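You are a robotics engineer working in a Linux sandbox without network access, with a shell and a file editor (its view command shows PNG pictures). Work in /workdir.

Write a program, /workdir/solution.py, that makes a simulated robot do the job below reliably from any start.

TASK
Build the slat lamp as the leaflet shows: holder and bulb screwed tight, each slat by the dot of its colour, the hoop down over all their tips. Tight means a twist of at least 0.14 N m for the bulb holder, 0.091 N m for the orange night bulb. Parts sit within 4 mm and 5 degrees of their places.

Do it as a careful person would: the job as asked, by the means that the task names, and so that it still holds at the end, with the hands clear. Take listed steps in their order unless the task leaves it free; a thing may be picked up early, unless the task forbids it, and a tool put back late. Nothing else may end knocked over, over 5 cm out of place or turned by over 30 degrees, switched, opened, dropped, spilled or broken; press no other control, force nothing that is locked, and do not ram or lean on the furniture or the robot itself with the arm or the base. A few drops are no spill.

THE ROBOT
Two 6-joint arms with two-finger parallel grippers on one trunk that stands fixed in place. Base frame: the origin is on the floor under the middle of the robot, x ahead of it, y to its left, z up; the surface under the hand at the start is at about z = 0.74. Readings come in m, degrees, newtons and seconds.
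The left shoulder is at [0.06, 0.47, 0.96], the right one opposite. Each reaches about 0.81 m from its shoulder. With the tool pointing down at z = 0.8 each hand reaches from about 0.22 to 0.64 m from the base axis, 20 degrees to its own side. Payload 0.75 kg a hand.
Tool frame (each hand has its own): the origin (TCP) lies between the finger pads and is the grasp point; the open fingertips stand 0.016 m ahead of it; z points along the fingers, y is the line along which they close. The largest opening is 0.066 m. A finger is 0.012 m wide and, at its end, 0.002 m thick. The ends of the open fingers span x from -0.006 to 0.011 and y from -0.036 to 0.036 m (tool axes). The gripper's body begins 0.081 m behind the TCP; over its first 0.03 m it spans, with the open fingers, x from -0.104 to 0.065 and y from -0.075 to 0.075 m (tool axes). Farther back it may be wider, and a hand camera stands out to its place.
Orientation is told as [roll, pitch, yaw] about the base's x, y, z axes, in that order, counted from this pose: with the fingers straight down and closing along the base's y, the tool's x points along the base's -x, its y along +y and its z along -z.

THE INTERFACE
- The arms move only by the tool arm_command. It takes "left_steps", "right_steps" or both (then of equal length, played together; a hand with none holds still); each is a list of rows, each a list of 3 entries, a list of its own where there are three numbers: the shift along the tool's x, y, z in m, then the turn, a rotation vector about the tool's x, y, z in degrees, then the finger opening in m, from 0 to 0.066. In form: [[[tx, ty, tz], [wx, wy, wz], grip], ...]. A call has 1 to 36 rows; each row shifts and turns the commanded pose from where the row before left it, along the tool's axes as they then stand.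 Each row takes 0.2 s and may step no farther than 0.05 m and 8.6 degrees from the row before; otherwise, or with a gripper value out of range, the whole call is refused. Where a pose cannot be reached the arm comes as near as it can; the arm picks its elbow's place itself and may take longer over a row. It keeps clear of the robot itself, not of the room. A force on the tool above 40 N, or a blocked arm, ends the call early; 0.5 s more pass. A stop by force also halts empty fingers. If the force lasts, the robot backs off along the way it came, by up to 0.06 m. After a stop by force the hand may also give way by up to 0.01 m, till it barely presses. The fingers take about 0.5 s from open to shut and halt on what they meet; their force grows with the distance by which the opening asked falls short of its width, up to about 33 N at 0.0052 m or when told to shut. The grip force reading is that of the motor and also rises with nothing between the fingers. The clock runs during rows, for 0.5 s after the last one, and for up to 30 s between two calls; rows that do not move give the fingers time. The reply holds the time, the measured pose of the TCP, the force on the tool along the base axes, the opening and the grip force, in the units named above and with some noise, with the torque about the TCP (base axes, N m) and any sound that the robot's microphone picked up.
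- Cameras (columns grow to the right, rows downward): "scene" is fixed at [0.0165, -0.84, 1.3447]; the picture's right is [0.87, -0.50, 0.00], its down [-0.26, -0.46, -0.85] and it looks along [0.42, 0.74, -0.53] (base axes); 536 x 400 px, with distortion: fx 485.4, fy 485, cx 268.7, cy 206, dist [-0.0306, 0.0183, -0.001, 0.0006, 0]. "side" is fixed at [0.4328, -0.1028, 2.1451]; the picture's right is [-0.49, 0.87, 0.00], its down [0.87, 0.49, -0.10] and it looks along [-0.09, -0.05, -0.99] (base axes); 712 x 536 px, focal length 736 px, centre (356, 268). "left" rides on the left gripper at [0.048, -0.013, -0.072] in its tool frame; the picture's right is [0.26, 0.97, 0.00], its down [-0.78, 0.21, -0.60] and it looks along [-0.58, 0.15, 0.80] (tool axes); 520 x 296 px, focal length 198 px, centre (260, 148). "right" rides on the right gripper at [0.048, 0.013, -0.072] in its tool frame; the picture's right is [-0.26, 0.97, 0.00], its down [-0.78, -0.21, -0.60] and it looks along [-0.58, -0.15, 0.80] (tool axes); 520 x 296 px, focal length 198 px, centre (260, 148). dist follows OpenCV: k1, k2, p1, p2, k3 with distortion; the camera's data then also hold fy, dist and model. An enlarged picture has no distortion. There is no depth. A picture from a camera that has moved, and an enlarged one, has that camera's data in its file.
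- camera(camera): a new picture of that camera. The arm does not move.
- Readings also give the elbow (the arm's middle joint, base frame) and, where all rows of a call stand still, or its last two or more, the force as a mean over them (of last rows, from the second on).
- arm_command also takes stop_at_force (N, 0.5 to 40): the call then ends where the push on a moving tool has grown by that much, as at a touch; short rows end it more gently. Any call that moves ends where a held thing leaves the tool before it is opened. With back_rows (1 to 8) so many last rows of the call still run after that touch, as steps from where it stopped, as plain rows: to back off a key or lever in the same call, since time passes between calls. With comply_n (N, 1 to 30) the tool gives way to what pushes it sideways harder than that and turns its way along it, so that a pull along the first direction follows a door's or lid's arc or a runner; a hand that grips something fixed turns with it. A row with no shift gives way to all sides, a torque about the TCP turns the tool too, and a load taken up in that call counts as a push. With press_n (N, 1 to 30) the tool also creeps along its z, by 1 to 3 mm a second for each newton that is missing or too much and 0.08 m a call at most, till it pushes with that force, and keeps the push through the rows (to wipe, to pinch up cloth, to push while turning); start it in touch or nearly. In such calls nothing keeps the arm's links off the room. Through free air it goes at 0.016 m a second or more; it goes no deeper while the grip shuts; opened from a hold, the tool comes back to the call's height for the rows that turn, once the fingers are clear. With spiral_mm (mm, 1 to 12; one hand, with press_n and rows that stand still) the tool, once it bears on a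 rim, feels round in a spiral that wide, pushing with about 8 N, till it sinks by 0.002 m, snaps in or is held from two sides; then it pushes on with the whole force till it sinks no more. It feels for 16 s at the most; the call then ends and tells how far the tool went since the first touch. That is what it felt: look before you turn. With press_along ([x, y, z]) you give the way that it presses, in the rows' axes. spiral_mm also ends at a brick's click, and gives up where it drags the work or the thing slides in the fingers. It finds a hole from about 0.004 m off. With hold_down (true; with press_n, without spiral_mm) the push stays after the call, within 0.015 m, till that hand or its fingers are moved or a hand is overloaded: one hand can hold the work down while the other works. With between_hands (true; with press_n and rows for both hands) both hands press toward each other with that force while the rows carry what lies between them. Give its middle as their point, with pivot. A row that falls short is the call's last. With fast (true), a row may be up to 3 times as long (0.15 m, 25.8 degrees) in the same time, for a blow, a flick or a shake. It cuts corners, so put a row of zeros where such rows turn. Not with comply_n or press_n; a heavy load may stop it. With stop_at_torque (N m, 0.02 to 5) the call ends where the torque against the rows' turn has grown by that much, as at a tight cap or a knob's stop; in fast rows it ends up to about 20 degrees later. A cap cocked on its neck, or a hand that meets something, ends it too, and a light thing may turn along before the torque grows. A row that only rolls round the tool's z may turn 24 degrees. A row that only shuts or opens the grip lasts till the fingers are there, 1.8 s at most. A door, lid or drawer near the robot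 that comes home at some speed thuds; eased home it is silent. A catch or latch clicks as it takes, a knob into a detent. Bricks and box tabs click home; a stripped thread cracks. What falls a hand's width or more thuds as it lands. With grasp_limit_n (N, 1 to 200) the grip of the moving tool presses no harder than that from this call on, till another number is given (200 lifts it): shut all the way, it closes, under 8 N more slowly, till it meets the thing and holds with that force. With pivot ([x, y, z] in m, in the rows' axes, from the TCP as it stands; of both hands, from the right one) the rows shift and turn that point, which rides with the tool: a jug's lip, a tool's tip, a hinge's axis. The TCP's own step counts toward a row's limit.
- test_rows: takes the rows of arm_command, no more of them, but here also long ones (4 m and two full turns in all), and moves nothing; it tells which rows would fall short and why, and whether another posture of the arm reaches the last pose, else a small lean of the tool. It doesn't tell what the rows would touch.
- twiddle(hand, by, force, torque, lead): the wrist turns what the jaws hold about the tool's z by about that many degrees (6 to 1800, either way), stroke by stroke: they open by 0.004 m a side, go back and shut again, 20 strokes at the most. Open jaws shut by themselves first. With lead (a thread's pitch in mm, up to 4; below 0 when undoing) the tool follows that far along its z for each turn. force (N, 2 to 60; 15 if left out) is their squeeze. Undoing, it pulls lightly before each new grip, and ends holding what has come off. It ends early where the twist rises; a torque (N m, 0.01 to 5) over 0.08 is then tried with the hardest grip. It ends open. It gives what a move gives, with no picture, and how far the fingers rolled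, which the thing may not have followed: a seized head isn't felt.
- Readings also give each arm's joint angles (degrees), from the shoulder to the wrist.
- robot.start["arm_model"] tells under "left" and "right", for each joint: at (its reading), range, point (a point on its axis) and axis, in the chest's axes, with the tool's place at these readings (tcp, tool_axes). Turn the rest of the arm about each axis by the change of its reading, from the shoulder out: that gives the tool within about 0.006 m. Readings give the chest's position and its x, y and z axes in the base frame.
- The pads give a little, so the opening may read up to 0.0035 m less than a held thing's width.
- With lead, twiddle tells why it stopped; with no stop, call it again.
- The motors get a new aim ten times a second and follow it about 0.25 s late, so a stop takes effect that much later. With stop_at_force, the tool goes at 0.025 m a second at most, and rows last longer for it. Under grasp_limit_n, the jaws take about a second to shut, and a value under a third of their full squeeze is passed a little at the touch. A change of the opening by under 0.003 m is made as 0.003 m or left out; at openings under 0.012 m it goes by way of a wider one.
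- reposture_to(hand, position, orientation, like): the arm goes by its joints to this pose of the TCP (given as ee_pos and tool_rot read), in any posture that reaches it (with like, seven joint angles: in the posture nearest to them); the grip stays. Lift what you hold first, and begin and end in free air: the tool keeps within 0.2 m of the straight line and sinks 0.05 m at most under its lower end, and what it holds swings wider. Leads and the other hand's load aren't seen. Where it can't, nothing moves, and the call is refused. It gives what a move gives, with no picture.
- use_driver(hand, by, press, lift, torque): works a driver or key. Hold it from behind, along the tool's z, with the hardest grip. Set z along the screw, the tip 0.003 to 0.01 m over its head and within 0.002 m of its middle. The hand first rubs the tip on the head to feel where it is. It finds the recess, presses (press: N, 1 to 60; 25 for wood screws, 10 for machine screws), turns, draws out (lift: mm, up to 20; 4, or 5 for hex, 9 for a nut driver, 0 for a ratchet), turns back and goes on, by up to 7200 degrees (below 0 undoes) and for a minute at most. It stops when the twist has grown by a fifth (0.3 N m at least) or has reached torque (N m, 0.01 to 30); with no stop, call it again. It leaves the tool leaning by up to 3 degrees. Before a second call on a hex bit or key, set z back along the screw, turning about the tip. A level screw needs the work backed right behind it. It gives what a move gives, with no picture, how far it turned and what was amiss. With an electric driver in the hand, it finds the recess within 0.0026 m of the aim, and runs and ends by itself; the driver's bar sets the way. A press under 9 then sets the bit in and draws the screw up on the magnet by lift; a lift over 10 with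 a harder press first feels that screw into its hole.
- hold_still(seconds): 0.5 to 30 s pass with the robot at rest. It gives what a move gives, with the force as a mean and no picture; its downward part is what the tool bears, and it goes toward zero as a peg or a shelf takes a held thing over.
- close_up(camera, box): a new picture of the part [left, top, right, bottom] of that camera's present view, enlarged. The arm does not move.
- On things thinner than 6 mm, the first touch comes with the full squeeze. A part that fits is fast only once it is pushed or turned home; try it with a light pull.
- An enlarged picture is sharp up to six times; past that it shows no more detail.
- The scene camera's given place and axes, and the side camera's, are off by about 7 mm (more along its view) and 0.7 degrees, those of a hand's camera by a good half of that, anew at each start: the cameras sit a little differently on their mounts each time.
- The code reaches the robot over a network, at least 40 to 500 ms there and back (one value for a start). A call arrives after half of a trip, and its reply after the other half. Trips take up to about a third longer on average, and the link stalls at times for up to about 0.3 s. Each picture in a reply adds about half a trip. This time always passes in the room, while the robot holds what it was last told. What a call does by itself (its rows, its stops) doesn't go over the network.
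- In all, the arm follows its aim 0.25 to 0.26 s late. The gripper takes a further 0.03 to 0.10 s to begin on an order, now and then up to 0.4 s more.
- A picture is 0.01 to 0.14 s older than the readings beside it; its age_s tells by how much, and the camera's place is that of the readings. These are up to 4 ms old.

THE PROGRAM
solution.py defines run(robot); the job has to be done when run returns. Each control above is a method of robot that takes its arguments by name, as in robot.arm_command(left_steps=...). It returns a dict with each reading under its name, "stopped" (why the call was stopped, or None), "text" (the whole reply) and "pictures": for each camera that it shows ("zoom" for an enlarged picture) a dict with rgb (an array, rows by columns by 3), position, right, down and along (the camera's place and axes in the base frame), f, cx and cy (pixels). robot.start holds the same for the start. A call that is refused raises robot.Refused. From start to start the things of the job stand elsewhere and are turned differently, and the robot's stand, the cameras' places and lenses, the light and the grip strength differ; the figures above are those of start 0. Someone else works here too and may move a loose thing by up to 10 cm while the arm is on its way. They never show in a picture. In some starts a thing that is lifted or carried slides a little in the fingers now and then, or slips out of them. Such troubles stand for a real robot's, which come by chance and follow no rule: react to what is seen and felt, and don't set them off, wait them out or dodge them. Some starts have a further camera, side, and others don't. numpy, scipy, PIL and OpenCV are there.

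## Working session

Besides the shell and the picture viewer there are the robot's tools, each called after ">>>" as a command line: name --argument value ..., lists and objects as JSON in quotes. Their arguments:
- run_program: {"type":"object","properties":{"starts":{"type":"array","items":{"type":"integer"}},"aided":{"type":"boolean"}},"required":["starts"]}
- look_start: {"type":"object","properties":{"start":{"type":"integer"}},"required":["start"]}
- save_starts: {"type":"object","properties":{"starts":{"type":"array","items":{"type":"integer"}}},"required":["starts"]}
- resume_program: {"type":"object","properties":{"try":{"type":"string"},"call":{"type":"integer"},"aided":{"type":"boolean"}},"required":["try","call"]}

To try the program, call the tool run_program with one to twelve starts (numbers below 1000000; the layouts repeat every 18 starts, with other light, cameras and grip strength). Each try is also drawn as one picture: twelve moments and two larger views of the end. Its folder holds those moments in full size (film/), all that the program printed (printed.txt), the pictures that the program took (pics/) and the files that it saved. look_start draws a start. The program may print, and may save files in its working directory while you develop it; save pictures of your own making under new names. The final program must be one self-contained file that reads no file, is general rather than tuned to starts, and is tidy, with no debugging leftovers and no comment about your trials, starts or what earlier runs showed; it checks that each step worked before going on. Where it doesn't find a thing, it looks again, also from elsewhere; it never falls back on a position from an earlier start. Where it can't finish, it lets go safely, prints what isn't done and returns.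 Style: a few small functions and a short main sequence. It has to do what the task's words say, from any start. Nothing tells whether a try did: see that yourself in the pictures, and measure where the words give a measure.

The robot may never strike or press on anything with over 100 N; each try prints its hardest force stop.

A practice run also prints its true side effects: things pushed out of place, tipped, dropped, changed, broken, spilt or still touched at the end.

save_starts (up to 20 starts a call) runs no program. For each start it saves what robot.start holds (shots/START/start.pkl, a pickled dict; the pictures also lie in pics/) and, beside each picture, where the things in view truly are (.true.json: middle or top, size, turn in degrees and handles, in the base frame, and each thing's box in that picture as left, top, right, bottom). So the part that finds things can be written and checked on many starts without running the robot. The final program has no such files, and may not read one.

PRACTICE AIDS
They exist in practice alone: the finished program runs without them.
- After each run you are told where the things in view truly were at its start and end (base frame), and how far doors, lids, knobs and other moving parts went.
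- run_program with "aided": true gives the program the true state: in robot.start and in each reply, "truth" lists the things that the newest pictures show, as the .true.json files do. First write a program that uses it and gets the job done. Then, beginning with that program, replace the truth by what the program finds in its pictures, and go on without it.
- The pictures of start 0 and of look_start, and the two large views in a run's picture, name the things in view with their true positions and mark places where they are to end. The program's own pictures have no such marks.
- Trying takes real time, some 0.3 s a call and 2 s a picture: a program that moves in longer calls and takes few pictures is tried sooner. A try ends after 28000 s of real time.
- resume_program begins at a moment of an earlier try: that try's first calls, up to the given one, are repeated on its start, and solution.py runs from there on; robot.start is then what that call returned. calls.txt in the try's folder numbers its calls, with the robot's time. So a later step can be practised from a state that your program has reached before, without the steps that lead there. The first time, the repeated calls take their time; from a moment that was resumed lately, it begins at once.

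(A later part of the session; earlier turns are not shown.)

```bash
cd /workdir && cat src/50_moves.py src/60_look.py
```

```text
# ---------------------------------------------------------------- choosing how to move a thing

Grasp = namedtuple("Grasp", "tool cost width opening")  # tool: the tool's frame in the thing's
Move = namedtuple("Move", "cost arm source grasp target entry", defaults=[0])


def pinch(point, axes):
    """The tool frame that has the middle of the fingers' ends at a point."""
    return pose(point - axes @ np.array([3, 0, 9]) * MM, axes)


def slat_grasps():
    """Near the tip: by the faces, best with a lean at which the hand's camera sees the foot, or by the edges."""
    grasps = []
    for lean, flip in itertools.product(range(-70, 71, 5), (0, 180)):
        cost = abs(lean + 5) / 12 + 3 * (not -15 <= lean <= 10)
        for depth in (6, 12):
            tool = pinch(Z * (SLAT[2] - depth * MM), downward(flip * DEG, lean * DEG))
            grasps.append(Grasp(tool, cost + (depth < 10), SLAT[1], 13 * MM))
        tool = pinch(Z * (SLAT[2] - 13 * MM), downward((flip + 90) * DEG, lean * DEG))
        grasps.append(Grasp(tool, cost + 12, SLAT[0], 24 * MM))
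    return grasps


def round_grasps(heights, width, extra=0):
    """Across a round body at heights on its axis, with the hand tipped from its top end by any angle."""
    grasps = []
    for height, tip, flip, spin in itertools.product(heights, range(35, 140, 10), (0, 1), range(-36, 37, 9)):
        axes = about(2, spin * DEG) @ downward(flip * np.pi, (1 - 2 * flip) * tip * DEG)
        short = (1 + abs(spin) / 12) * MM * (axes[:, 2] * [1, 1, 0])  # keeps the lower finger off the mat
        cost = abs(spin) / 12 + abs(tip - 55) / 30 + abs(height - heights[0]) / 8 + extra
        grasps.append(Grasp(pinch(height * MM * Z - short, axes), cost, width, width + 10 * MM))
    return grasps


def hoop_grasps():
    """By the wall, with one finger inside."""
    return [Grasp(pinch(np.array([0, 48.5, 9]) * MM, downward(flip * DEG, lean * DEG)), abs(lean) / 15, 22 * MM, 34 * MM)
            for lean, flip in itertools.product(range(-60, 61, 10), (0, 180))]


def likenesses(name, frame):
    """The frames in which a part takes up the same room in the same way."""
    if name == "slat":
        return frame @ pose(axes=about(2, np.array([0, np.pi])))
    if abs(frame[2, 2]) > 0.8:
        return frame @ pose(axes=about(2, np.arange(24) * 15 * DEG))
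    return pose(frame[:3, 3], pointing(frame[:3, 2]))[None]


def awkwardness(arm, tools, opening, things):
    """What speaks against the hand going straight down to each of these frames; infinite where it cannot."""
    both = np.stack([tools, shifted(tools, LIFT * Z)])
    possible = arm.reaches(both).all(0) & (tools[..., 2, 2] < -0.3)
    cost = np.full(possible.shape, np.inf)
    if possible.any():
        q = arm.solve(both[:, possible])
        gap = gaps(arm, q.reshape(-1, 6), things, hand_balls(opening)).reshape(2, -1).min(0) / MM
        strain = np.maximum(0, 25 * DEG - q[1, :, 2]) * 8 + np.maximum(0, 25 * DEG - q[0, :, 4]) * 8
        cost[possible] = np.where(gap > -1, 20 / (abs(gap) + 2) + 20 * (gap < 0), np.inf) + strain + 0.2 * abs(q[0, :, 3:]) @ [1, 0, 1]
    return cost


def grasp_costs(frames, choices, things):
    """Half the cost of a move, for each of the thing's frames and each choice of arm and grasp."""
    costs = np.zeros((len(frames), len(choices)))
    for arm, opening in {(arm, grasp.opening) for arm, grasp in choices}:
        alike = [k for k, choice in enumerate(choices) if choice[0] is arm and choice[1].opening == opening]
        costs[:, alike] = awkwardness(arm, frames[:, None] @ np.array([choices[k][1].tool for k in alike]), opening, things)
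    return costs + [(grasp.cost + (arm.side == "left") + 6) / 2 for arm, grasp in choices]


def plan_move(arms, thing, target, things, rests=np.zeros((0, 4, 4))):
    """The first move of the least awkward way to the target, by way of the rests if that helps."""
    others = [other for other in things if other is not thing]
    sources, targets = likenesses(thing.name, thing.frame), likenesses(thing.name, target)
    choices = list(itertools.product(arms, KINDS[thing.name].grasps))
    costs = grasp_costs(np.r_[sources, targets], choices, others)
    useful = np.union1d(*(np.argsort(part.min(0))[:100] for part in np.split(costs, [len(sources)])))
    if len(rests):
        choices = [choices[k] for k in useful]
        costs = np.r_[costs[:, useful], grasp_costs(rests, choices, others)]
    frames = np.r_[sources, targets, rests]
    steps = np.array([(row + costs).min(1) for row in costs])
    to_go = dijkstra(steps, indices=len(sources) + np.arange(len(targets)), min_only=True)
    totals = (steps + to_go)[:len(sources), len(sources):]
    start, end = np.add(np.unravel_index(totals.argmin(), totals.shape), (0, len(sources)))
    arm, grasp = choices[(costs[start] + costs[end]).argmin()]
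    return Move(totals.min(), arm, frames[start], grasp, frames[end])


def slot_frame(slot):
    """The frame of a slat in a slot, in the lamp's frame."""
    return pose(SLOT_RING * heading(SLOT_ANGLES[slot]) - SLOT_DEPTH * Z, about(2, SLOT_ANGLES[slot] + np.pi / 2))


# Per part: its box, the ways to take it, the grip's force and how far it enters what takes it.
Kind = namedtuple("Kind", "size grasps force entry")
KINDS = {"slat": Kind(SLAT, slat_grasps(), 200, SLOT_DEPTH),
         "holder": Kind(np.array([29.5, 29.5, 38]) * MM, round_grasps((22, 30, 10), 29.5 * MM), 200, 3.5 * MM),
         "bulb": Kind(np.array([25.5, 25.5, 60]) * MM, round_grasps((38, 45), 25.5 * MM) + round_grasps((11,), 13 * MM, 3), 200, 13.4 * MM),
         "hoop": Kind(np.array([119, 119, 15]) * MM, hoop_grasps(), 200, 10 * MM)}


# ---------------------------------------------------------------- the room: getting about and looking

class Room:
    """The arms, and all that is known of where things are."""

    def __init__(self, robot):
        self.arms = [Arm(robot, "right"), Arm(robot, "left")]
        self.lamp = self.board = None  # the lamp's base stands in stops on a board, and both can shift
        self.dot_colours = None
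        self.parts = []

    def other(self, arm):
        return self.arms[arm is self.arms[0]]

    def things(self):
        if self.board is None:
            return [Thing("all that stands about", pose([0.6, 0, TABLE_Z]), (2, 3, 0.18))]
        return fixtures(self.board) + self.parts

    def obstacles(self, arm):
        return [thing for thing in self.things() if thing is not arm.load] + self.other(arm).body()

    def hiding(self, subject, arms=None):
        """Balls that fill what may hide a thing: the other parts, the woodwork and the hands."""
        things = [thing for thing in self.things() if thing is not subject and thing.size.max() < 0.3 and thing.name != "plate"]
        hands = [place_balls(arm.tool(), hand_balls(arm.read("width"))) for arm in arms or self.arms]
        return np.concatenate(hands + [place_balls(thing.frame, thing.balls) for thing in things])

    def ground(self, point):
        """The height of what a thing would lie on at this point."""
        return max(thing.corners[:, 2].max() for thing in fixtures(self.board)
                   if thing.name in ("table", "mat", "rack", "disc") and thing.distances(np.r_[point[:2], thing.middle[2]]) < 0)

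    def gap(self, thing, frame):
        """How far a thing at this frame would be from all else but the table and the mat."""
        balls = place_balls(frame, thing.balls)
        return min((other.distances(balls[:, :3]) - balls[:, 3]).min() for other in self.things()
                   if other is not thing and other.name not in ("table", "mat"))

    def move_lamp(self, lamp):
        shift = pose((lamp - self.lamp)[:3, 3] * [1, 1, 0])
        for part in self.parts:
            if all(part is not arm.load for arm in self.arms):
                part.frame = (lamp @ inverse(self.lamp) if part.on_lamp else shift) @ part.frame
        self.lamp, self.board = lamp, shift @ self.board


def go(room, arm, tool):
    """Brings a hand to a frame by a free way, halting once shortly before it to learn the sag there."""
    *corners, end = find_route(arm, arm.solve(tool), room.obstacles(arm), arm.balls())
    for corner in corners:
        arm.swing(corner)
    distance = np.linalg.norm((arm.tool() - tool)[:3, 3]) + 0.1 * abs(end - arm.goal).max()
    if distance > 90 * MM and gaps(arm, end[None], room.obstacles(arm), arm.balls()) < 25 * MM:
        arm.swing(end + (arm.goal - end) * 55 * MM / distance)
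    arm.swing(end)


def park(room, arm):
    if not arm.parked:
        go(room, arm, pose([0.3, arm.read_shoulder[1, 3], 1.05], downward(0.0)))
        arm.parked = True


def travel(room, arm, tool):
    """Brings a hand to a frame, with the other one out of the way unless it holds something."""
    if room.other(arm).load is None:
        park(room, room.other(arm))
    go(room, arm, tool)


def vantages(arm, point, distances):
    """Tool frames within reach that aim the hand's camera at a point, and the directions from it to the camera."""
    bearing, tilt, spin, distance = np.array(list(itertools.product(
        range(0, 360, 20), range(5, 80, 12), range(0, 360, 30), distances))).T
    gaze = about(2, bearing * DEG) @ about(1, np.pi - tilt * DEG) @ about(2, spin * DEG)
    axes = gaze @ about(1, 22 * DEG)
    tools = pose(point - distance[:, None] * gaze[:, :, 2] - axes @ arm.mount[:3, 3], axes)
    possible = arm.reaches(tools, REACH - 8 * MM)
    return tools[possible], -gaze[possible, :, 2], distance[possible]


def sees(arm, tool, points, hiding):
    """Which of the points the hand's camera would see with the tool at a frame."""
    camera = tool @ arm.mount
    balls = np.r_[hiding, place_balls(tool, hand_balls(arm.read("width")))]
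    return arm.lens.shows(arm.lens.pixels(points, camera), 5) & in_sight(camera[:3, 3], points, balls)


def find_vantage(room, arms, points, subject, wish, barred):
    """The arm and tool frame that see the points best; wish gives the cost of each direction to look from."""
    best = (np.inf, None, None)
    for arm in arms:
        tools, directions, distances = vantages(arm, points.mean(0), (0.18, 0.24, 0.31, 0.39))
        q, hiding = arm.solve(tools), room.hiding(subject, [room.other(arm)])
        costs = wish(directions) + 6 * distances + 0.15 * abs(q - arm.goal).sum(1) + 0.5 * arm.parked
        for tool in barred:
            costs += 9 * (np.linalg.norm((tools - tool)[:, :3, 3], axis=1) < 0.1)
        things = room.obstacles(arm) + [CLUTTER]
        order = np.argsort(costs)[:1000]
        for k in order[gaps(arm, q[order], things, arm.balls()) > 18 * MM]:
            if costs[k] < best[0]:
                cost = costs[k] + 8 * np.mean(~sees(arm, tools[k], points, hiding))
                best = min(best, (cost, arm, tools[k]), key=lambda choice: choice[0])
    if best[1] is None:
        raise Trouble("there is no place to look from")
    return best[1:]


def padded(points, margin):
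    return (points[:, None] + margin * np.r_[np.eye(3), -np.eye(3)]).reshape(-1, 3)


def look(room, arm, points, subject=None):
    """An enlarged picture of the points that knows what may hide the subject in it."""
    view = arm.look(points)
    if subject is not None and subject.name == "slat" and subject.frame[2, 2] > 0.95 and subject is not arm.load:
        view.floor = room.ground(subject.frame[:3, 3]) + MM
    balls = room.hiding(subject)
    depth = (balls[:, :3] - view.frame[:3, 3]) @ view.frame[:3, 2]
    view.hiding = balls[(depth > 0) & view.shows(view.pixels(balls[:, :3]), -(view.focal * balls[:, 3] / depth)[:, None])]
    return view


def look_from(room, arms, points, subject, wish, margin=20 * MM):
    """A picture of the points from the best place that one of the arms can get to."""
    barred = []
    for _ in range(4):
        arm, tool = find_vantage(room, arms, points, subject, wish, barred)
        try:
            travel(room, arm, tool)
            return look(room, arm, padded(points, margin), subject)
        except NoWay:
            barred.append(tool)
    raise Trouble("there is no way to a place to look from")


def see_lamp(room, arm):
    """The frame of the lamp's base by those of its dots that this hand's camera sees from where it is."""
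    rims = padded(dots_of(room.lamp), 3 * MM)
    shown = sees(arm, arm.tool(), rims, room.hiding(None)).reshape(12, 6).sum(1) > 2
    if not shown.any():
        return room.lamp
    view = arm.look(padded(dots_of(room.lamp)[shown], 12 * MM))
    numbers, pixels = find_dots(view, room.lamp, 5 * MM)
    level = pose(np.r_[room.lamp[:2, 3], DISC_Z], about(2, rotvec(room.lamp[:3, :3])[2]))
    return fit_lamp(view, level, numbers, pixels, sizes(2, 2, 1, 0.3, 0.3, 0.8)) if numbers else room.lamp
```

```bash
cd /workdir && cat src/65_find.py src/70_handle.py
```

```text
# ---------------------------------------------------------------- finding things

def find_lamp(room):
    """Looks down on the table from one spot after another until the ring of slots shows."""
    for x, y in itertools.product((0.36, 0.28, 0.42), (-0.16, 0.16, -0.36, 0.36)):
        arm = room.arms[y > 0]
        travel(room, arm, pose([x, y, 1.03], downward(0.0, 15 * DEG)))
        middle = np.array([x + 0.08, y, DISC_Z])
        view = arm.look(padded(middle[None], 0.26))
        score, pixels = find_slot_ring(view, middle, 0.2)
        if score > 0.35:
            ray = view.frame[:3, :3] @ np.r_[(pixels.mean(0) - view.centre) / view.focal, 1]
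            lamp = pose(view.frame[:3, 3] + ray * (DISC_Z - view.frame[2, 3]) / ray[2])
            if sight_lamp(arm.look(padded(dots_of(lamp), 30 * MM)), lamp, 30 * MM):
                room.lamp = room.board = lamp
                return arm
    raise Trouble("the lamp's base is nowhere to be seen")


def calibrate(room, arm, loose):
    """Looks at the base's dots in postures as unlike as can be, from afar at first, and fits the arm's errors to them."""
    tried = [arm.goal]
    for count, distances, margin in ((4, (0.28, 0.34, 0.42), 50 * MM), (13, (0.16, 0.2, 0.26, 0.33), 22 * MM)):
        room.parts = [Thing("slats", room.lamp @ pose([-0.012, y, 0]), (0.28, 0.03 + margin, 0.08 + margin)) for y in (-0.155, 0.155)]
        q = arm.solve(vantages(arm, room.lamp[:3, 3], distances)[0])
        q = q[(gaps(arm, q, room.things() + [CLUTTER], arm.balls()) > margin - MM) & (abs(q[:, 3:]) < np.array([70, 115, 155]) * DEG).all(1)]
        while len(arm.sightings) < count and len(tried) < count + 10:
            unlike = np.linalg.norm((q[:, None] - tried) * [3, 1.5, 1.5, 2, 2, 1], axis=2).min(1)
            tried.append(q[(unlike - 0.35 * abs(q - arm.goal).sum(1)).argmax()])
            search = 70 * MM if len(arm.sightings) < 2 else 20 * MM
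            travel(room, arm, arm.tool(tried[-1]))
            view = arm.look(padded(dots_of(room.lamp), search))
            if dots := sight_lamp(view, room.lamp, search):
                arm.sightings.append((view, *dots))
                room.lamp = room.board = arm.calibrate(room.lamp, loose)
        if len(arm.sightings) < count - 2:
            raise Trouble(f"the {arm.side} hand's camera does not see the lamp's base well enough")


def name_colours(samples):
    """Sorts twelve things, each given by some of its pixels, into three of each of the slats' colours."""
    names = SLAT_COLOURS * 3
    scores = np.array([np.median(hue(colours), axis=0) for colours in samples]) @ unit(np.array([HUES[name] for name in names])).T
    return [names[k] for k in linear_sum_assignment(scores, maximize=True)[1]]


def read_dots(room, arm):
    seen = [view.colours(view.pixels(dots_of(room.lamp))[None], view.smooth)[0] for view, _, _ in arm.sightings]
    room.dot_colours = name_colours(np.swapaxes(seen, 0, 1))


def refit(thing, views, starts=1):
    """Corrects the frame of a thing at rest by its outline in pictures, and tells whether it is there."""
    if thing.name == "slat" and thing.frame[2, 2] > 0.95:
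        pivot, freedom = thing.frame, sizes(1.5, 1.5, 0.3, 1.5, 0.7, 1)
    else:
        pivot, freedom = pose(thing.middle), sizes(4, 4, 0.5, 0.5, 0.5, 6)
    return fit_part(views, thing, pivot, freedom, starts) > CLEAR


def find_slats(room):
    """Sees each of the slats in the two racks, and its colour."""
    room.parts = [Thing("slat", room.board @ pose([x, y, MAT_Z - DISC_Z], about(2, np.pi / 2)), SLAT)
                  for x in np.arange(6) * 0.046 - 0.127 for y in (-0.155, 0.155)]
    seen = {}
    for bearing, side in itertools.product((225, 135, 250, 110, 200, 160), (0, 1)):
        if unseen := [slat for slat in room.parts[side::2] if slat not in seen]:
            way = unit(heading(bearing * DEG) + 0.8 * Z)
            points = np.array([place(slat.frame, Z * z) for slat in unseen for z in (0.03, 0.08, 0.13)])
            view = look_from(room, room.arms, points, None, lambda ways: -8 * ways @ way)
            for slat in unseen:
                view.hiding, view.floor = room.hiding(slat), RACK_Z + MM
                if len(paint(view, "slat", slat.frame)) > 12 and refit(slat, [view], 3):
                    seen[slat] = paint(view, "slat", slat.frame)
    if len(seen) < 12:
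        raise Trouble("not all the slats stand in the racks")
    for slat, colour in zip(seen, name_colours(seen.values())):
        slat.colour = colour


def resting(thing, spot, count=24):
    """Frames in which a thing can rest on a spot."""
    if thing.name == "hoop":
        return pose(spot)[None]
    lying = pointing(heading(np.arange(count) * 2 * np.pi / count)) @ about(2, np.pi / 2 * (thing.name == "slat"))
    return pose(spot + Z * thing.size.min() / 2, lying) @ pose(-Z * thing.size / 2)


def suspects(room, thing, view, spot, half):
    """Frames at which a picture seems to show the thing, the clearest first."""
    frames = resting(thing, spot, 48 if thing.name == "slat" else 24)
    if thing.name == "holder":
        frames = np.r_[frames[:12], [pose(spot - 4 * MM * Z)]]
    found, middles = [], []
    for frame in scan(view, thing, frames, half):
        trial = Thing(thing.name, frame, thing.size, thing.colour)
        if len(middles) < 8 and sum(np.linalg.norm(trial.middle - middle) < 25 * MM for middle in middles) < 2:
            middles.append(trial.middle)
            way = trial.middle - view.frame[:3, 3]
            trial.frame = shifted(frame, way / way[2] * (room.ground(trial.middle) - trial.corners[:, 2].min()))
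            if len(paint(view, thing.name, trial.frame)) > 12 and (thing.name == "slat" or room.gap(thing, trial.frame) > -12 * MM):
                found.append((fit_part([view], trial, pose(trial.middle), sizes(3, 3, 2, 1, 1, 8), 2), trial.frame))
    return [frame for score, frame in sorted(found, key=lambda fit: -fit[0]) if score > CLEAR]


def socket_evidence(view, frame):
    """Above zero if the picture puts the holder's wide socket at its frame's far end and the narrow hole at the near one."""
    evidence = 0
    for end, height in ((1, 38), (-1, 0)):
        facing = end * frame[:3, 2] @ unit(view.frame[:3, 3] - place(frame, height * MM * Z))
        inner, outer = (np.median(view.colours(view.pixels(place(frame, lathe((height, r))))[None])) for r in (6.5, 12))
        evidence += end * max(facing - 0.2, 0) * (0.7 - inner / outer)
    return evidence


def examine(room, thing):
    """Looks at a thing closely from two sides, corrects its frame, and tells whether it is there."""
    along = thing.frame[:3, 2] if abs(thing.frame[2, 2]) < 0.7 else Y
    aside = np.cross(along, Z) * (0.3 if thing.name == "holder" else 2)
    views = []
    for way in (unit(along + aside) + Z, Z - unit(along + aside)):
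        views.append(look_from(room, room.arms, thing.corners, thing, lambda ways: -8 * ways @ unit(way), 18 * MM))
    if fit_part(views, thing, pose(thing.middle), sizes(3, 3, 4, 4, 4, 5), 8) < CLEAR:
        return False
    if thing.name == "holder" and sum(socket_evidence(view, thing.frame) for view in views) < 0:
        thing.frame = thing.frame @ pose(Z * thing.size, about(1, np.pi))
    return True


def locate(room, thing):
    """Searches the table for a loose thing, outward from where it was thought to be."""
    start, half = thing.middle, 0.14
    unseen = np.array(list(itertools.product(np.arange(0.24, 0.72, 0.02), np.arange(-0.86, 0.7, 0.02), [MAT_Z])))
    unseen = unseen[np.linalg.norm(unseen - start, axis=1).argsort()]
    for _ in range(24):
        near = unseen[np.linalg.norm(unseen - unseen[0], axis=1) < 0.09]
        view = look_from(room, room.arms, near[::3], thing, lambda ways: -8 * ways[:, 2], 35 * MM)
        for thing.frame in suspects(room, thing, view, near.mean(0), half)[:2]:
            if examine(room, thing):
                return
        seen = view.sees(padded(unseen[1:], 25 * MM)).reshape(-1, 6).all(1)
        unseen = unseen[1:][~seen | (abs(unseen[1:] - near.mean(0)).max(1) > half)]
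    raise Trouble(f"the {thing.colour} {thing.name} is nowhere to be seen")


def find_part(room, name, colour, x, y):
    """Finds one of the parts that lie loose, beginning the search at a spot beside the base."""
    room.parts.append(Thing(name, room.board @ pose([x, y, MAT_Z - DISC_Z]), KINDS[name].size, colour))
    locate(room, room.parts[-1])
    return room.parts[-1]


# ---------------------------------------------------------------- taking and putting

def descend(arm, tool, heights):
    """Brings the open fingers down to a frame by way of some heights over it, and tells whether they got there."""
    for height in heights:
        arm.settle()
        arm.slide(shifted(tool, height * MM * Z))
    return any(arm.steer(tool)[2] < limit * MM for limit in (1.5, 2, 3))


def take(room, thing, move):
    """Grips a thing and lifts it, after a last look at it."""
    arm, thing.frame = move.arm, move.source
    arm.opening = move.grasp.opening
    travel(room, arm, shifted(thing.frame @ move.grasp.tool, LIFT * Z))
    if not refit(thing, [look(room, arm, padded(thing.corners, 8 * MM), thing)], 4):
        raise Trouble(f"the {thing.name} is not where it was")
    tool = thing.frame @ move.grasp.tool
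    if not descend(arm, tool, (21, 12, 5)):
        raise Trouble(f"the fingers met something over the {thing.name}")
    if abs(arm.grip(0, grasp_limit_n=KINDS[thing.name].force) + 1.2 * MM - move.grasp.width) > 1.6 * MM:
        raise Trouble(f"the fingers missed the {thing.name}")
    off = inverse(arm.tool()) @ tool
    arm.load, arm.hold = thing, pose(off[:3, 3] * [1, 0, 1], about(1, rotvec(off[:3, :3])[1])) @ inverse(move.grasp.tool)
    arm.opening, thing.on_lamp = 0, False
    arm.rise()


def measure_load(room, arm, watched):
    """Finds how the thing sits in the fingers: with this hand's camera, or if watched with the other's."""
    thing, watcher = arm.load, room.other(arm)
    if watched:
        across = arm.tool()[:3, 1]
        points = np.r_[place(thing.frame, FOOT), [thing.middle]]
        view = look_from(room, [watcher], points, thing, lambda ways: 4 * (1 - abs(ways @ across)))
        view.frame = room.lamp @ inverse(see_lamp(room, watcher)) @ view.frame
        park(room, watcher)
    else:
        view = look(room, arm, padded(thing.corners[::2] if thing.name == "slat" else thing.corners, 16 * MM), thing)
    pads = arm.tool() @ pose(np.array([3, 0, 9]) * MM)
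    for freedom, starts in ((sizes(1.5, 0.4, 1.5, 0.6, 2.5, 0.6), 8), (sizes(4, 0.4, 4, 1, 8, 1), 24)):
        if fit_part([view], thing, pads, freedom, starts) > CLEAR:
            arm.hold = inverse(arm.tool()) @ thing.frame
            return
    raise Trouble(f"the {thing.name} does not show clearly in the fingers")


def staging(room, arm, target):
    """Where to wait with the load beside its target, and whether the hand's own camera sees enough of it there."""
    sideways = np.array([0, 20, -20, 35, -35]) * MM
    frames = shifted(target, LIFT * Z + sideways[:, None] * target[:3, 1])
    tools = frames @ inverse(arm.hold)
    hiding = room.hiding(arm.load, [room.other(arm)])
    seen = np.array([arm.load.name != "slat" or sees(arm, tool, place(frame, FOOT), hiding).all() for tool, frame in zip(tools, frames)])
    room_left = np.minimum(gaps(arm, arm.solve(tools), room.obstacles(arm), arm.balls()), 11 * MM)
    best = np.argmax(room_left + 5 * MM * seen - abs(sideways) / 50 - ~arm.reaches(tools))
    return tools[best], seen[best]


def wiggle(arm):
    """Twists the load to and fro about its axis while the hand circles a little."""
    phases, size = np.linspace(0, 2 * np.pi, 13), np.r_[0.5, [1] * 10, 0.5, 0]
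    twists = pose(size[:, None] * 1.5 * MM * heading(phases), about(2, 3 * DEG * np.sin(2 * phases)))
    arm.send(arm.command @ arm.hold @ twists[[*range(13), 12]] @ inverse(arm.hold), comply_n=30)


def lower(arm, target, entry):
    """Lines the load up over the rim of its place and works it in. Tells how far above the place it stays."""
    arm.slide(shifted(target, (entry + 10 * MM) * Z) @ inverse(arm.hold))
    for height in np.array([7, 4.5, 3, 2.5, 2]) * MM:
        miss = arm.steer(shifted(target, (entry + height) * Z), arm.hold)
        if miss[2] + height < 5.5 * MM and np.linalg.norm(miss[:2]) < (0.9 if entry else 3) * MM:
            break
    heights, wiggles = [entry + 3 * MM], 0
    while len(heights) < 10 and heights[-1] > 0.5 * MM:
        arm.steer(shifted(target, max(heights[-1] - 6 * MM, -3.5 * MM) * Z), arm.hold, free=len(heights) == 1)
        if len(heights) > 1 and (arm.load.frame - target)[2, 3] > heights[-1] - 1.5 * MM:
            if wiggles == 2 or heights[-1] < 2 * MM or not entry:
                break
            wiggle(arm)
            wiggles += 1
        heights.append((arm.load.frame - target)[2, 3])
    return heights[-1]


def light(thing):
    return 200


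def let_go(arm, opening):
    arm.load = None
    arm.grip(opening)
    arm.rise()


def put(room, move, watched):
    """Sets the load down at the move's target and lets go, once it has gone all the way there."""
    arm, thing = move.arm, move.arm.load
    tool, seen = staging(room, arm, room.lamp @ move.target)
    travel(room, arm, tool)
    if move.entry:
        arm.grip(0, grasp_limit_n=light(thing))
        room.move_lamp(see_lamp(room, arm))
    measure_load(room, arm, watched or not seen)
    if lower(arm, room.lamp @ move.target, move.entry) > max(0.55 * move.entry, 2.5 * MM):
        raise Trouble(f"the {thing.name} did not go all the way down")
    let_go(arm, move.grasp.opening)
    thing.frame = room.lamp @ move.target
    view = look(room, arm, padded(thing.corners, 8 * MM), thing)
    if move.entry and fit_part([view], thing, thing.frame, sizes(1, 1, 2, 2, 2, 1), 4) < CLEAR:
        raise Trouble(f"the {thing.name} does not show where it was put")


def recover(room, thing):
    """After a mishap: draws the hands up, and finds the thing again unless it is still held."""
    for arm in room.arms:
        if arm.load is not None and arm.read("width") < 0.4 * min(arm.load.size.min(), 13 * MM):
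            arm.load = None
        if arm.load is None and arm.opening == 0:
            arm.grip(arm.read("width") + 10 * MM)
        if not arm.parked:
            arm.rise(20 * MM)
    if all(arm.load is None for arm in room.arms) and not examine(room, thing):
        locate(room, thing)
```

```bash
cd /workdir && cat src/80_build.py dev/t.py dev/trace.py dev/rec.py dev/pr.py dev/ed.py
```

```text
# ---------------------------------------------------------------- the steps of the job

def rests(room, thing):
    """Frames in which the thing can be laid on the mat clear of all else, to be taken anew."""
    spots = place(room.board, np.array([(x, y, MAT_Z - DISC_Z) for x in (-0.11, -0.03, 0.05) for y in (-0.31, -0.245, 0.245, 0.31)]))
    frames = np.concatenate([resting(thing, spot, 12) for spot in spots])
    if thing.name == "hoop":
        frames = np.concatenate([likenesses("hoop", frame)[::2] for frame in frames])
    return np.array([frame for frame in frames if room.gap(thing, frame) > 8 * MM])


def next_move(room, thing, home):
    """The move that takes a part toward its home on the lamp; its target is given in the lamp's frame."""
    move = plan_move(room.arms, thing, room.lamp @ home, room.things())
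    if move.cost > 25 and not (thing.name == "slat" and thing.frame[2, 2] > 0.95 and move.cost < np.inf):
        move = plan_move(room.arms, thing, room.lamp @ home, room.things(), rests(room, thing))
    if move.cost == np.inf:
        raise Trouble(f"the {thing.name} cannot be reached")
    target = inverse(room.lamp) @ move.target
    return move._replace(target=target, entry=KINDS[thing.name].entry * (np.linalg.norm((target - home)[:3, 3]) < MM))


def sits_at(room, thing, home):
    off = inverse(room.lamp @ home) @ thing.frame
    return np.linalg.norm(off[:3, 3]) < 2.8 * MM and off[2, 2] > np.cos(4 * DEG)


def bring(room, thing, home):
    """Moves a part to its home on the lamp, trying again after whatever goes wrong."""
    tries = 0
    for _ in range(16):
        try:
            if all(arm.load is None for arm in room.arms):
                move, tries = next_move(room, thing, home), 0
                take(room, thing, move)
            tries += 1
            put(room, move, watched=tries % 3 == 0)
        except Trouble as trouble:
            print(f"Trying again: {trouble}.")
            recover(room, thing)
        thing.on_lamp = all(arm.load is None for arm in room.arms) and sits_at(room, thing, home)
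        if thing.on_lamp:
            return
    raise Trouble(f"the {thing.name} does not get to its place")


def screw(room, thing, seat, twist, force):
    """Turns a part down onto its thread, stroke by stroke, until it takes clearly more than the twist."""
    tools = pose(place(room.lamp, Z * (seat + thing.size[2] - 3 * MM)), downward(np.arange(72) * 5 * DEG))
    arm = next(arm for arm in room.arms if arm.reaches(shifted(tools, 40 * MM * Z)).any())
    tool = tools[abs(arm.solve(tools)[:, 5] + 130 * DEG).argmin()]
    arm.opening = opening = thing.size[0] + 13 * MM
    travel(room, arm, shifted(tool, 40 * MM * Z))
    room.move_lamp(see_lamp(room, arm))
    tool[:2, 3] = room.lamp[:2, 3]
    descend(arm, tool, (28, 14, 6))
    readings = []
    for stroke in range(9):
        if arm.grip(0, grasp_limit_n=force + 3 * max(stroke - 4, 0)) < thing.size[0] - 4 * MM:
            break
        for _ in range(22):
            arm.follow([arm.goal + np.array([0, 0, 0, 0, 0, 12]) * DEG], rest=2)
            readings.append(arm.read("wrist_torque")[2])
            if readings[-1] > np.median(readings + [0.05] * 3) + twist + 0.08:
                arm.grip(opening)
                arm.rise(35 * MM)
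                thing.frame = room.lamp @ pose(seat * Z)
                return
        arm.grip(opening)
        arm.follow(arm.goal - np.outer(np.arange(1, 13), [0, 0, 0, 0, 0, 22 * DEG]))
        arm.steer(tool)
    raise Trouble(f"the {thing.name} does not get tight")


def choose_slat(room, slot):
    """The slat for this slot that leaves the best ones for the later slots of its colour."""
    free = [part for part in room.parts if part.colour == room.dot_colours[slot] and not part.on_lamp]
    things, costs = room.things(), []
    for later in SLOT_ORDER[SLOT_ORDER.index(slot):]:
        target = room.lamp @ slot_frame(later)
        if room.dot_colours[later] == room.dot_colours[slot]:
            costs.append([min(plan_move(room.arms, slat, target, things).cost, 70 - 10 * len(costs)) for slat in free])
        things = things + [Thing("slat", target, SLAT)]
    return free[linear_sum_assignment(np.square(costs))[1][0]]


def run(robot):
    room=Room(robot)
    for arm in room.arms: arm.rise(5*MM)
    first=find_lamp(room)
    for arm in (first,room.other(first)): calibrate(room,arm,arm is first)
    read_dots(room,first);find_slats(room)
    print(_f(room.lamp[:3,3]/MM),''.join(c[0] for c in room.dot_colours),''.join(p.colour[0] for p in room.parts),_call())
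    H,B,O=find_part(room,'holder','cream',-.04,-.31),find_part(room,'bulb','orange',.04,-.31),find_part(room,'hoop','brown',0,.3)
    checkpoint('found',room)
    bring(room,H,pose(6.5*MM*Z));screw(room,H,0,.14,20);checkpoint('holder',room)
    bring(room,B,pose(24.6*MM*Z));screw(room,B,.021,.091,14);checkpoint('bulb',room)
    for slot in SLOT_ORDER:
        bring(room,choose_slat(room,slot),slot_frame(slot));save(f'ck_slat{slot}',room)
    checkpoint('slats',room)
    bring(room,O,pose(99*MM*Z))
    for arm in room.arms: park(room,arm)
    print('\nDONE',_call())
import time as _t, builtins as _b
_TF=open('trace.txt','w')
def print(*a,**k): _b.print(*a,**k,file=_TF,flush=True)
VERB=1
def _call(): return REC.base+len(REC.log)
def _wrap(name,post):
    f=globals()[name]
    def g(*a,**k):
        t=_t.process_time()
        try: r=f(*a,**k)
        except Trouble as e: print(f'  !{name}@{_call()}: {e}');raise
        post(r,_t.process_time()-t,*a,**k);return r
    globals()[name]=g
def _f(v,d=1): return '['+' '.join(f'{x:.{d}f}' for x in np.ravel(v))+']'
_fit=fit_part
def fit_part(views,thing,pivot,freedom,starts):
    f0=thing.frame;r=_fit(views,thing,pivot,freedom,starts);d=inverse(f0)@thing.frame
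    if starts!=2 or r>CLEAR: OUT.append(('fit',thing.name,[_pack(v) for v in views],f0,thing.frame,r,pivot,freedom,_call(),thing.colour))
    if VERB>0 and starts>3: print(f' #{len(OUT)-1} c{r:.2f}',_f(np.r_[d[:3,3]/MM,rotvec(d[:3,:3])/DEG]),end='')
    return r
def _pack(v):
    if not hasattr(v,'packed'): v.packed=cv2.imencode('.png',v.rgb)[1]
    return dict(png=v.packed,focal=v.focal,centre=v.centre,frame=v.frame,floor=v.floor,hiding=v.hiding.astype(np.float32))
_wrap('plan_move',lambda r,t,*a,**k: t>3 and print(f' plan {t:.0f}s',end=''))
_wrap('find_route',lambda r,t,*a,**k: t>3 and print(f' route {t:.0f}s',end=''))
_take=take
def take(room,thing,move):
    T=move.source@move.grasp.tool
    print(f'\n@{_call()} take {thing.name} {thing.colour or ""} {_f((thing.middle-room.lamp[:3,3])/MM,0)} {move.arm.side[0]} cost {move.cost:.0f} lean {np.degrees(np.arcsin(-move.grasp.tool[2,0])):.0f} w{move.grasp.width/MM:.0f} ->{_f(move.target[:3,3]/MM,0)}',end='')
    _take(room,thing,move);print(f' w{move.arm.read("width")/MM:.1f}',end='')
_ml=Room.move_lamp
def _move_lamp(s,l):
    d=inverse(s.lamp)@l;print(' lamp',_f(np.r_[d[:3,3]/MM,rotvec(d[:3,:3])/DEG]),end='');_ml(s,l)
Room.move_lamp=_move_lamp
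_S=[];_snd=Arm.send
def _send(s,*a,**k):
    try: _snd(s,*a,**k)
    finally:
        if _S and s.load: _R.append(rotvec((inverse(_S[0])@s.tool()@s.hold)[:3,:3])/DEG)
        if _S and _S[0] is not None: _S.append(((s.tool()@(s.hold if s.load else np.eye(4))-_S[0])[:3,3])/MM)
Arm.send=_send
_lower=lower
def lower(arm,target,entry):
    _S[:]=[target];del _R[:];r=_lower(arm,target,entry);print(f'\n    low {r/MM:.1f}',''.join(m if isinstance(m,str) else _f(m) for m in _S[1:]),'rot',_f(_R[min(2,len(_R)-1)]),_f(_R[-1]),end='');del _S[:];return r
_wig=wiggle
def wiggle(arm): _S.append('~');_wig(arm)
_R=[]
_desc=descend
def descend(arm,tool,h):
    _S[:]=[tool];r=_desc(arm,tool,h);print('\n    desc',r,''.join(_f(m) for m in _S[1:]),end='');del _S[:];return r
_meas=measure_load
def measure_load(room,arm,watched):
    print('\n    watch' if watched else '\n    own',end='');return _meas(room,arm,watched)
_screw=screw
def screw(room,thing,*a):
    n=len(REC.log)
    try: _screw(room,thing,*a)
    finally:
        t=[d['right_wrist_torque'][2] for _,k,d in REC.log[n:] if len(k.get('right_steps',[]))==3 and abs(k['right_steps'][0][1][2])>5]
        print(f'\n screw {len(t)*12} deg, med {np.median(t):.2f}',_f(t[-8:],2),end='')

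_fl=fit_lamp
def fit_lamp(view,lamp,numbers,pixels,*a):
    r=_fl(view,lamp,numbers,pixels,*a)
    if a: print(f' dots{len(numbers)}/{np.abs(view.pixels(dots_of(r)[numbers])-pixels).max()/view.focal*200:.1f}',end='')
    return r
_se=socket_evidence
def socket_evidence(v,f):
    r=_se(v,f);print(f' ev{r:.2f}',end='');return r
_loc=locate
def locate(room,thing):
    print(f'\n@{_call()} locate {thing.name}',end='');_loc(room,thing);print(' ->',_f((thing.middle-room.board[:3,3])/MM,0),_f(thing.frame[:3,2],2),end='')
import pickle as _pk, time as _tm, traceback as _tb
np.set_printoptions(precision=2,suppress=True,linewidth=190)
class Rec:
    def __init__(s,r): s._r=r; s.start=r.start; s.Refused=r.Refused; s.log=[]; s.base=0
    def __reduce__(s): return (int,())
    def __getattr__(s,n):
        f=getattr(s._r,n)
        def g(**k):
            try: o=f(**k)
            except s.Refused as e: s.log.append((n,k,str(e))); raise
            d=dict(o)
            if d.get('pictures'):
                d['pictures']={c:{**p,'rgb':cv2.imencode('.png',np.ascontiguousarray(p['rgb']))[1]} for c,p in o['pictures'].items()}
            s.log.append((n,k,d))
            if o.get('stopped'): print('   [stopped at call',s.base+len(s.log),n,o['stopped'],']')
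            return o
        return g
def _flat(o,memo):
    if o is REC: return ('__robot__',)
    if type(o).__module__==Rec.__module__ and not isinstance(o,type):
        if id(o) not in memo:
            memo[id(o)]=None; memo[id(o)]=(type(o).__name__,_flat(o.__dict__,memo))
        return ('__obj__',id(o))
    if isinstance(o,dict): return {k:_flat(v,memo) for k,v in o.items()}
    if isinstance(o,(list,tuple)): return type(o)(_flat(v,memo) for v in o)
    return o
def save(name,o):
    memo={};f=_flat(o,memo);_pk.dump((REC.base+len(REC.log),f,memo),open(name+'.pkl','wb'))
def checkpoint(name,o):
    save('ck_'+name,o);print('checkpoint',name,'call',REC.base+len(REC.log))
def restore(path):
    n,f,memo=_pk.load(open(path,'rb'));objs={k:globals()[v[0]].__new__(globals()[v[0]]) for k,v in memo.items()}
    def un(o):
        if isinstance(o,tuple) and len(o) and isinstance(o[0],str):
            if o[0]=='__robot__': return REC
            if o[0]=='__obj__': return objs[o[1]]
        if isinstance(o,dict): return {k:un(v) for k,v in o.items()}
        if isinstance(o,(list,tuple)): return type(o)(un(v) for v in o)
        return o
    for k,v in memo.items(): objs[k].__dict__=un(v[1])
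    if REC is not None: REC.base=n
    return un(f)
REC=None;OUT=[]
_run=run
def run(robot):
    r=Rec(robot); globals()['REC']=r
    try: _run(r)
    except Exception as e:
        tb=_tb.extract_tb(e.__traceback__);m='\nCRASH '+repr(e)+str([f'{t.name}:{t.lineno}' for t in tb[-4:]]);print(m);__import__('builtins').print(m)
    finally:
        _pk.dump((r.start,r.log),open('log.pkl','wb'));save('out',OUT)
import re,glob,sys,numpy as np
def parse(f):
    t=open(f).read();R=[];cur=None;mode=None;n=0;F=''
    for l in t.split('\n'):
        if l.startswith('F '): F=l.split()[1]
        m=re.match(r'@(\d+) take (\w+) (\w*) \[(.*?)\] (\w) cost (\d+) lean (-?\d+) w(\d+) ->\[(.*?)\]',l)
        if m: cur=m.groups();n=0
        if l.startswith('    own'): mode='own'
        if l.startswith('    watch'): mode='watch'
        m=re.match(r'    low (\S+) (.*) rot \[(.*?)\] \[(.*?)\](.*)',l)
        if m:
            n+=1
            R.append(dict(call=int(cur[0]),name=cur[1],src=cur[3],arm=cur[4],lean=int(cur[6]),w=int(cur[7]),tg=cur[8],mode=mode,n=n,end=float(m.group(1)),F=F,wig=m.group(2).count('~'),rot=m.group(3),rest=m.group(5),
               zs=' '.join(s if s=='~' else f"{float(s.split()[2]):.0f}" for s in re.findall(r'~|(?<=\[)[^\]]*',m.group(2)))))
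    return R
if __name__=='__main__':
  for f in sorted(glob.glob(f'/workdir/runs/{sys.argv[1]}*/trace.txt')):
    R=parse(f);s=f.split('/')[-2][-3:]+' '
    for r in R:
        if r['n']==1: s+=f"; {r['name'][0]}{r['arm']}{r['lean']}"+(f"F{r['F']}" if r['F'] else '')+('' if r['w'] in(3,30,26,22) else f"w{r['w']}")
        s+=f" {r['mode'][0]}{r['end']:.0f}{'~'*r['wig']}{'?' if 'not show where' in r['rest'] else ''}"
    print(s)
def sub(f,a,b):
    f='/workdir/'+f;s=open(f).read();assert s.count(a)==1,(f,a,s.count(a));open(f,'w').write(s.replace(a,b))
def between(f,a,b,new):
    f='/workdir/'+f;s=open(f).read();i=s.index(a);j=s.index(b,i) if b else len(s);open(f,'w').write(s[:i]+new+s[j:])
```

```bash
cd /workdir && python3 dev/pr.py 037; python3 dev/pr.py 038; cat dev/vw.py dev/an.py dev/t_sl.py; ls runs | tail -30; nproc
```

```text
220 ; sr15F200 o17~~ o19~~ w14~~ o-1; sl35F6 w-3~; sr35F2.5 w-1; sr30F200 w-0; sr10F6 o0; sr5F2.5 o2~~; sl50F200 w-2; sr0F6 o-0; sr5F2.5 o-1~; sr5F200 o-0; sr5F6 o0; sr5F2.5 o0
221 ; sr45F2.5w18 w-2~~?
223 ; sr20F200 o0~; sl15F6 o0; sr15F2.5 o-4~~?
224 ; sr20F2.5 w1~?
227 ; sr5F6 o-0; sr-5F2.5 o0; sr5F200 o1; sr5F6 o-2; sr5F2.5 o-6; sr5F200 o0; sr5F6 o1; sr5F2.5 o-2; sr5F200 o0; sr5F6 o9~~ o-1; sr5F2.5 o-0; sr5F200 o0
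229 ; sr5F6 o-0; sl25F2.5 w-0; sr25F200 w13~~ w17~~ w0; sr5F6 o-5; sr5F2.5 o-0; sr10F200 o0; sl35F6 w1; sr0F2.5 o-0; sr5F200 o1; sr5F6 o0; sr15F2.5 o-1~; sr5F200 o2
import sys,pickle,glob
from lib import *
from PIL import Image, ImageDraw
np.set_printoptions(precision=2,suppress=True,linewidth=190)
def last(pat='*'): return sorted(glob.glob('/workdir/runs/'+pat))[-1]
def loadviews(d):
    out=[]
    for n,dd in pickle.load(open(d+'/views.pkl','rb')):
        v=View.__new__(View);v.__dict__=dd;out.append((n,v))
    return out
def sheet(ims,cols=3,scale=1,out='/workdir/m.png',names=None):
    ims=[Image.fromarray(np.clip(i,0,255).astype(np.uint8)) for i in ims]
    if scale!=1: ims=[i.resize((int(i.width*scale),int(i.height*scale)),Image.LANCZOS) for i in ims]
    w=max(i.width for i in ims);h=max(i.height for i in ims);m=Image.new('RGB',(w*min(cols,len(ims)),h*((len(ims)+cols-1)//cols)))
    for k,i in enumerate(ims):
        ImageDraw.Draw(i).text((3,3),str(names[k] if names else k),fill=(255,0,255));m.paste(i,(k%cols*w,k//cols*h))
    m.save(out)
def draw(v,lines,im=None,col=(255,0,255),closed=False):
    im=np.ascontiguousarray(v.rgb.copy()) if im is None else im
    for P in lines:
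        u=np.clip((v.pixels(np.array(P,float))-0.5)*16,-1e6,1e6).astype(np.int32);cv2.polylines(im,[u],closed,col,1,cv2.LINE_AA,4)
    return im
def gridim(v,o,ax,ay,half,step,tick):
    a=np.arange(-half,half+1e-9,step);P=o+a[None,:,None]*ax+a[:,None,None]*ay
    im=np.ascontiguousarray(v.colours(v.pixels(P)).astype(np.uint8));n=len(a);ov=im.copy()
    for t in np.arange(-int(half/tick),int(half/tick)+1):
        i=int(round((half+t*tick)/step));c=(255,0,0) if t==0 else (0,100,255)
        cv2.line(ov,(i,0),(i,n),c,1);cv2.line(ov,(0,i),(n,i),c,1)
    im=cv2.addWeighted(im,.7,ov,.3,0)
    for t in np.arange(-int(half/tick),int(half/tick)+1):
        i=int(round((half+t*tick)/step));cv2.putText(im,f'{t*tick*1e3:.0f}',(i-6,n-3),0,0.33,(255,0,0));cv2.putText(im,f'{t*tick*1e3:.0f}',(0,i+3),0,0.33,(255,0,0))
    return im
def startviews(s):
    d=pickle.load(open(f'/workdir/shots/{s}/start.pkl','rb'));import json
    T={}
    for c in d['pictures']:
        for t in json.load(open(f'/workdir/shots/{s}/pics/000_{c}.true.json'))['things']: T[t['name']]=t
    return {c:View(p,camera_frame(p)) for c,p in d['pictures'].items()},T
def ray(v,u): return v.frame[:3,:3]@np.r_[(np.array(u)-v.centre)/v.focal,1]
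def tri(*vu):
    A=0;b=0
    for v,u in vu:
        d=unit(ray(v,u));M=np.eye(3)-np.outer(d,d);A=A+M;b=b+M@v.frame[:3,3]
    return np.linalg.solve(A,b)
def onz(v,u,z):
    d=ray(v,u);return v.frame[:3,3]+d*(z-v.frame[2,3])/d[2]
import lib
class W: pass
lib.W=W
def out(d=None): return restore((d or last())+'/out.pkl')
def layout(s):
    import json
    d=pickle.load(open(f'/workdir/shots/{s}/start.pkl','rb'));T={}
    for c in d['pictures']:
        for t in json.load(open(f'/workdir/shots/{s}/pics/000_{c}.true.json'))['things']: T[t['name']]=t
    class Rb: start=d
    return Rb,T
def up(v,hiding=None):
    v.smooth=cv2.GaussianBlur(v.rgb,(0,0),0.8);v.hiding=np.zeros((0,4)) if hiding is None else hiding;return v
def wballs(T,b): return np.c_[place(T,b[:,:3]),b[:,3]]
def show(v,name,frame,im=None,col=(255,0,255)):
    im=np.ascontiguousarray(v.rgb.copy()) if im is None else im
    P,N,m=outline(v,name,frame)
    for u in v.pixels(P): cv2.circle(im,tuple(((u-0.5)*16).astype(int)),12,col,-1,cv2.LINE_AA,4)
    return im
def lying(c,az,length):
    z=heading(np.array(az*DEG));return pose(np.array(c)-z*length/2,np.array([Z,np.cross(z,Z),z]).T)
def unpack(d):
    v=View.__new__(View);v.rgb=cv2.imdecode(d['png'],1);v.focal,v.centre,v.frame=d['focal'],d['centre'],d['frame'];v.floor=d.get('floor',0);return up(v,d['hiding'].astype(float))
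def fitim(o,k=0,im=None):
    v=unpack(o[2][k]);im=show(v,o[1],o[3],im,col=(0,255,255));return show(v,o[1],o[4],im)
def fits(ids,d=None,cols=3,scale=1):
    O=out(d);L=[(i,k) for i in ids for k in range(len(O[i][2]))]
    sheet([fitim(O[i],k) for i,k in L],cols,scale,names=[f'#{i} c{O[i][5]:.2f}' for i,k in L])
from vw import *
import pickle
def load(d):
    st,log=pickle.load(open(d+'/log.pkl','rb'));return st,log,out(d)
def truth_at(log,call,base=0):
    for i in range(call-base-1,-1,-1):
        r=log[i][2]
        if isinstance(r,dict) and r.get('truth') and r.get('pictures'): return r['truth']
NAME={'slat':'shade slat','holder':'bulb holder','bulb':'orange night bulb','hoop':'grooved hoop','base':'slotted lamp base'}
def nearest(tr,name,p):
    c=[t for t in tr if t['name'].startswith(NAME[name]) and (name!='slat' or 'shade' in t['name'])]
    if not c: return None
    return min(c,key=lambda t:np.linalg.norm(np.array(t['centre'])-p))
def kind(o):
    f=np.round(o[7][:3]/MM,1).tolist()
    if f in([1.5,.4,1.5],[4,.4,4]): return 'own' if np.linalg.norm(o[2][0]['frame'][:3,3]-o[6][:3,3])<0.11 else 'watch'
    if f==[1,1,2]: return 'check'
    if f in([1.5,1.5,.3],[4,4,.5]): return 'take'
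    return 'other'
def f_(v,d=1): return '['+' '.join(f'{x:.{d}f}' for x in np.ravel(v))+']'
def rows(d,base=0):
    st,log,O=load(d);R=[]
    for i,o in enumerate(O):
        if o[0]!='fit' or o[5]<CLEAR: continue
        tr=truth_at(log,o[8],base);size=KINDS[o[1]].size;m=place(o[4],Z*size/2);t=nearest(tr,o[1],m)
        if t is None: continue
        R.append(dict(i=i,o=o,kind=kind(o),name=o[1],err=(m-t['centre'])/MM,tilt=np.degrees(np.arccos(o[4][2,2])),ttilt=t.get('tilt',0),t=t,call=o[8],base=nearest(tr,'base',m),F=o[4]))
    return R
_F=[200]
def light(thing): return _F[0]
def sits_at(room,thing,home):
    off=inverse(room.lamp@home)@thing.frame
    return np.linalg.norm(off[:3,3])<9*MM
def run(robot):
    room=Room(robot)
    for arm in room.arms: arm.rise(5*MM)
    first=find_lamp(room)
    for arm in (first,room.other(first)): calibrate(room,arm,arm is first)
    read_dots(room,first);find_slats(room)
    checkpoint('found',room)
    k=int(abs(robot.start['left_ee_pos'][0])*1e4)
    for n,slot in enumerate(SLOT_ORDER):
        _F[0]=(200,6,2.5)[(k+n)%3];print(f'\nF {_F[0]}',end='')
        bring(room,choose_slat(room,slot),slot_frame(slot));save(f'ck_slat{slot}',room)
    print('\nDONE',_call())
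027_start117
028_start127
028_start133
029_start10
029_start7
030_start7
031_start7
032_start133
033_start7
034_start7
035_start133
036_start133
037_start200
037_start201
037_start202
037_start203
037_start204
037_start205
037_start206
037_start207
037_start208
037_start209
037_start210
037_start211
038_start220
038_start221
038_start223
038_start224
038_start227
038_start229
2
```

```bash
cd /workdir && cut -c1-420 runs/037_start205/trace.txt | head -80; ls runs/037_start205
```

```text
calls.txt
ck_bulb.pkl
ck_found.pkl
ck_holder.pkl
ck_slat0.pkl
ck_slat1.pkl
ck_slat10.pkl
ck_slat11.pkl
ck_slat2.pkl
ck_slat3.pkl
ck_slat4.pkl
ck_slat5.pkl
ck_slat6.pkl
ck_slat7.pkl
ck_slat8.pkl
ck_slat9.pkl
ck_slats.pkl
film
film.png
log.pkl
out.pkl
pics
printed.txt
solution.pycut: runs/037_start205/trace.txt: No such file or directory
```

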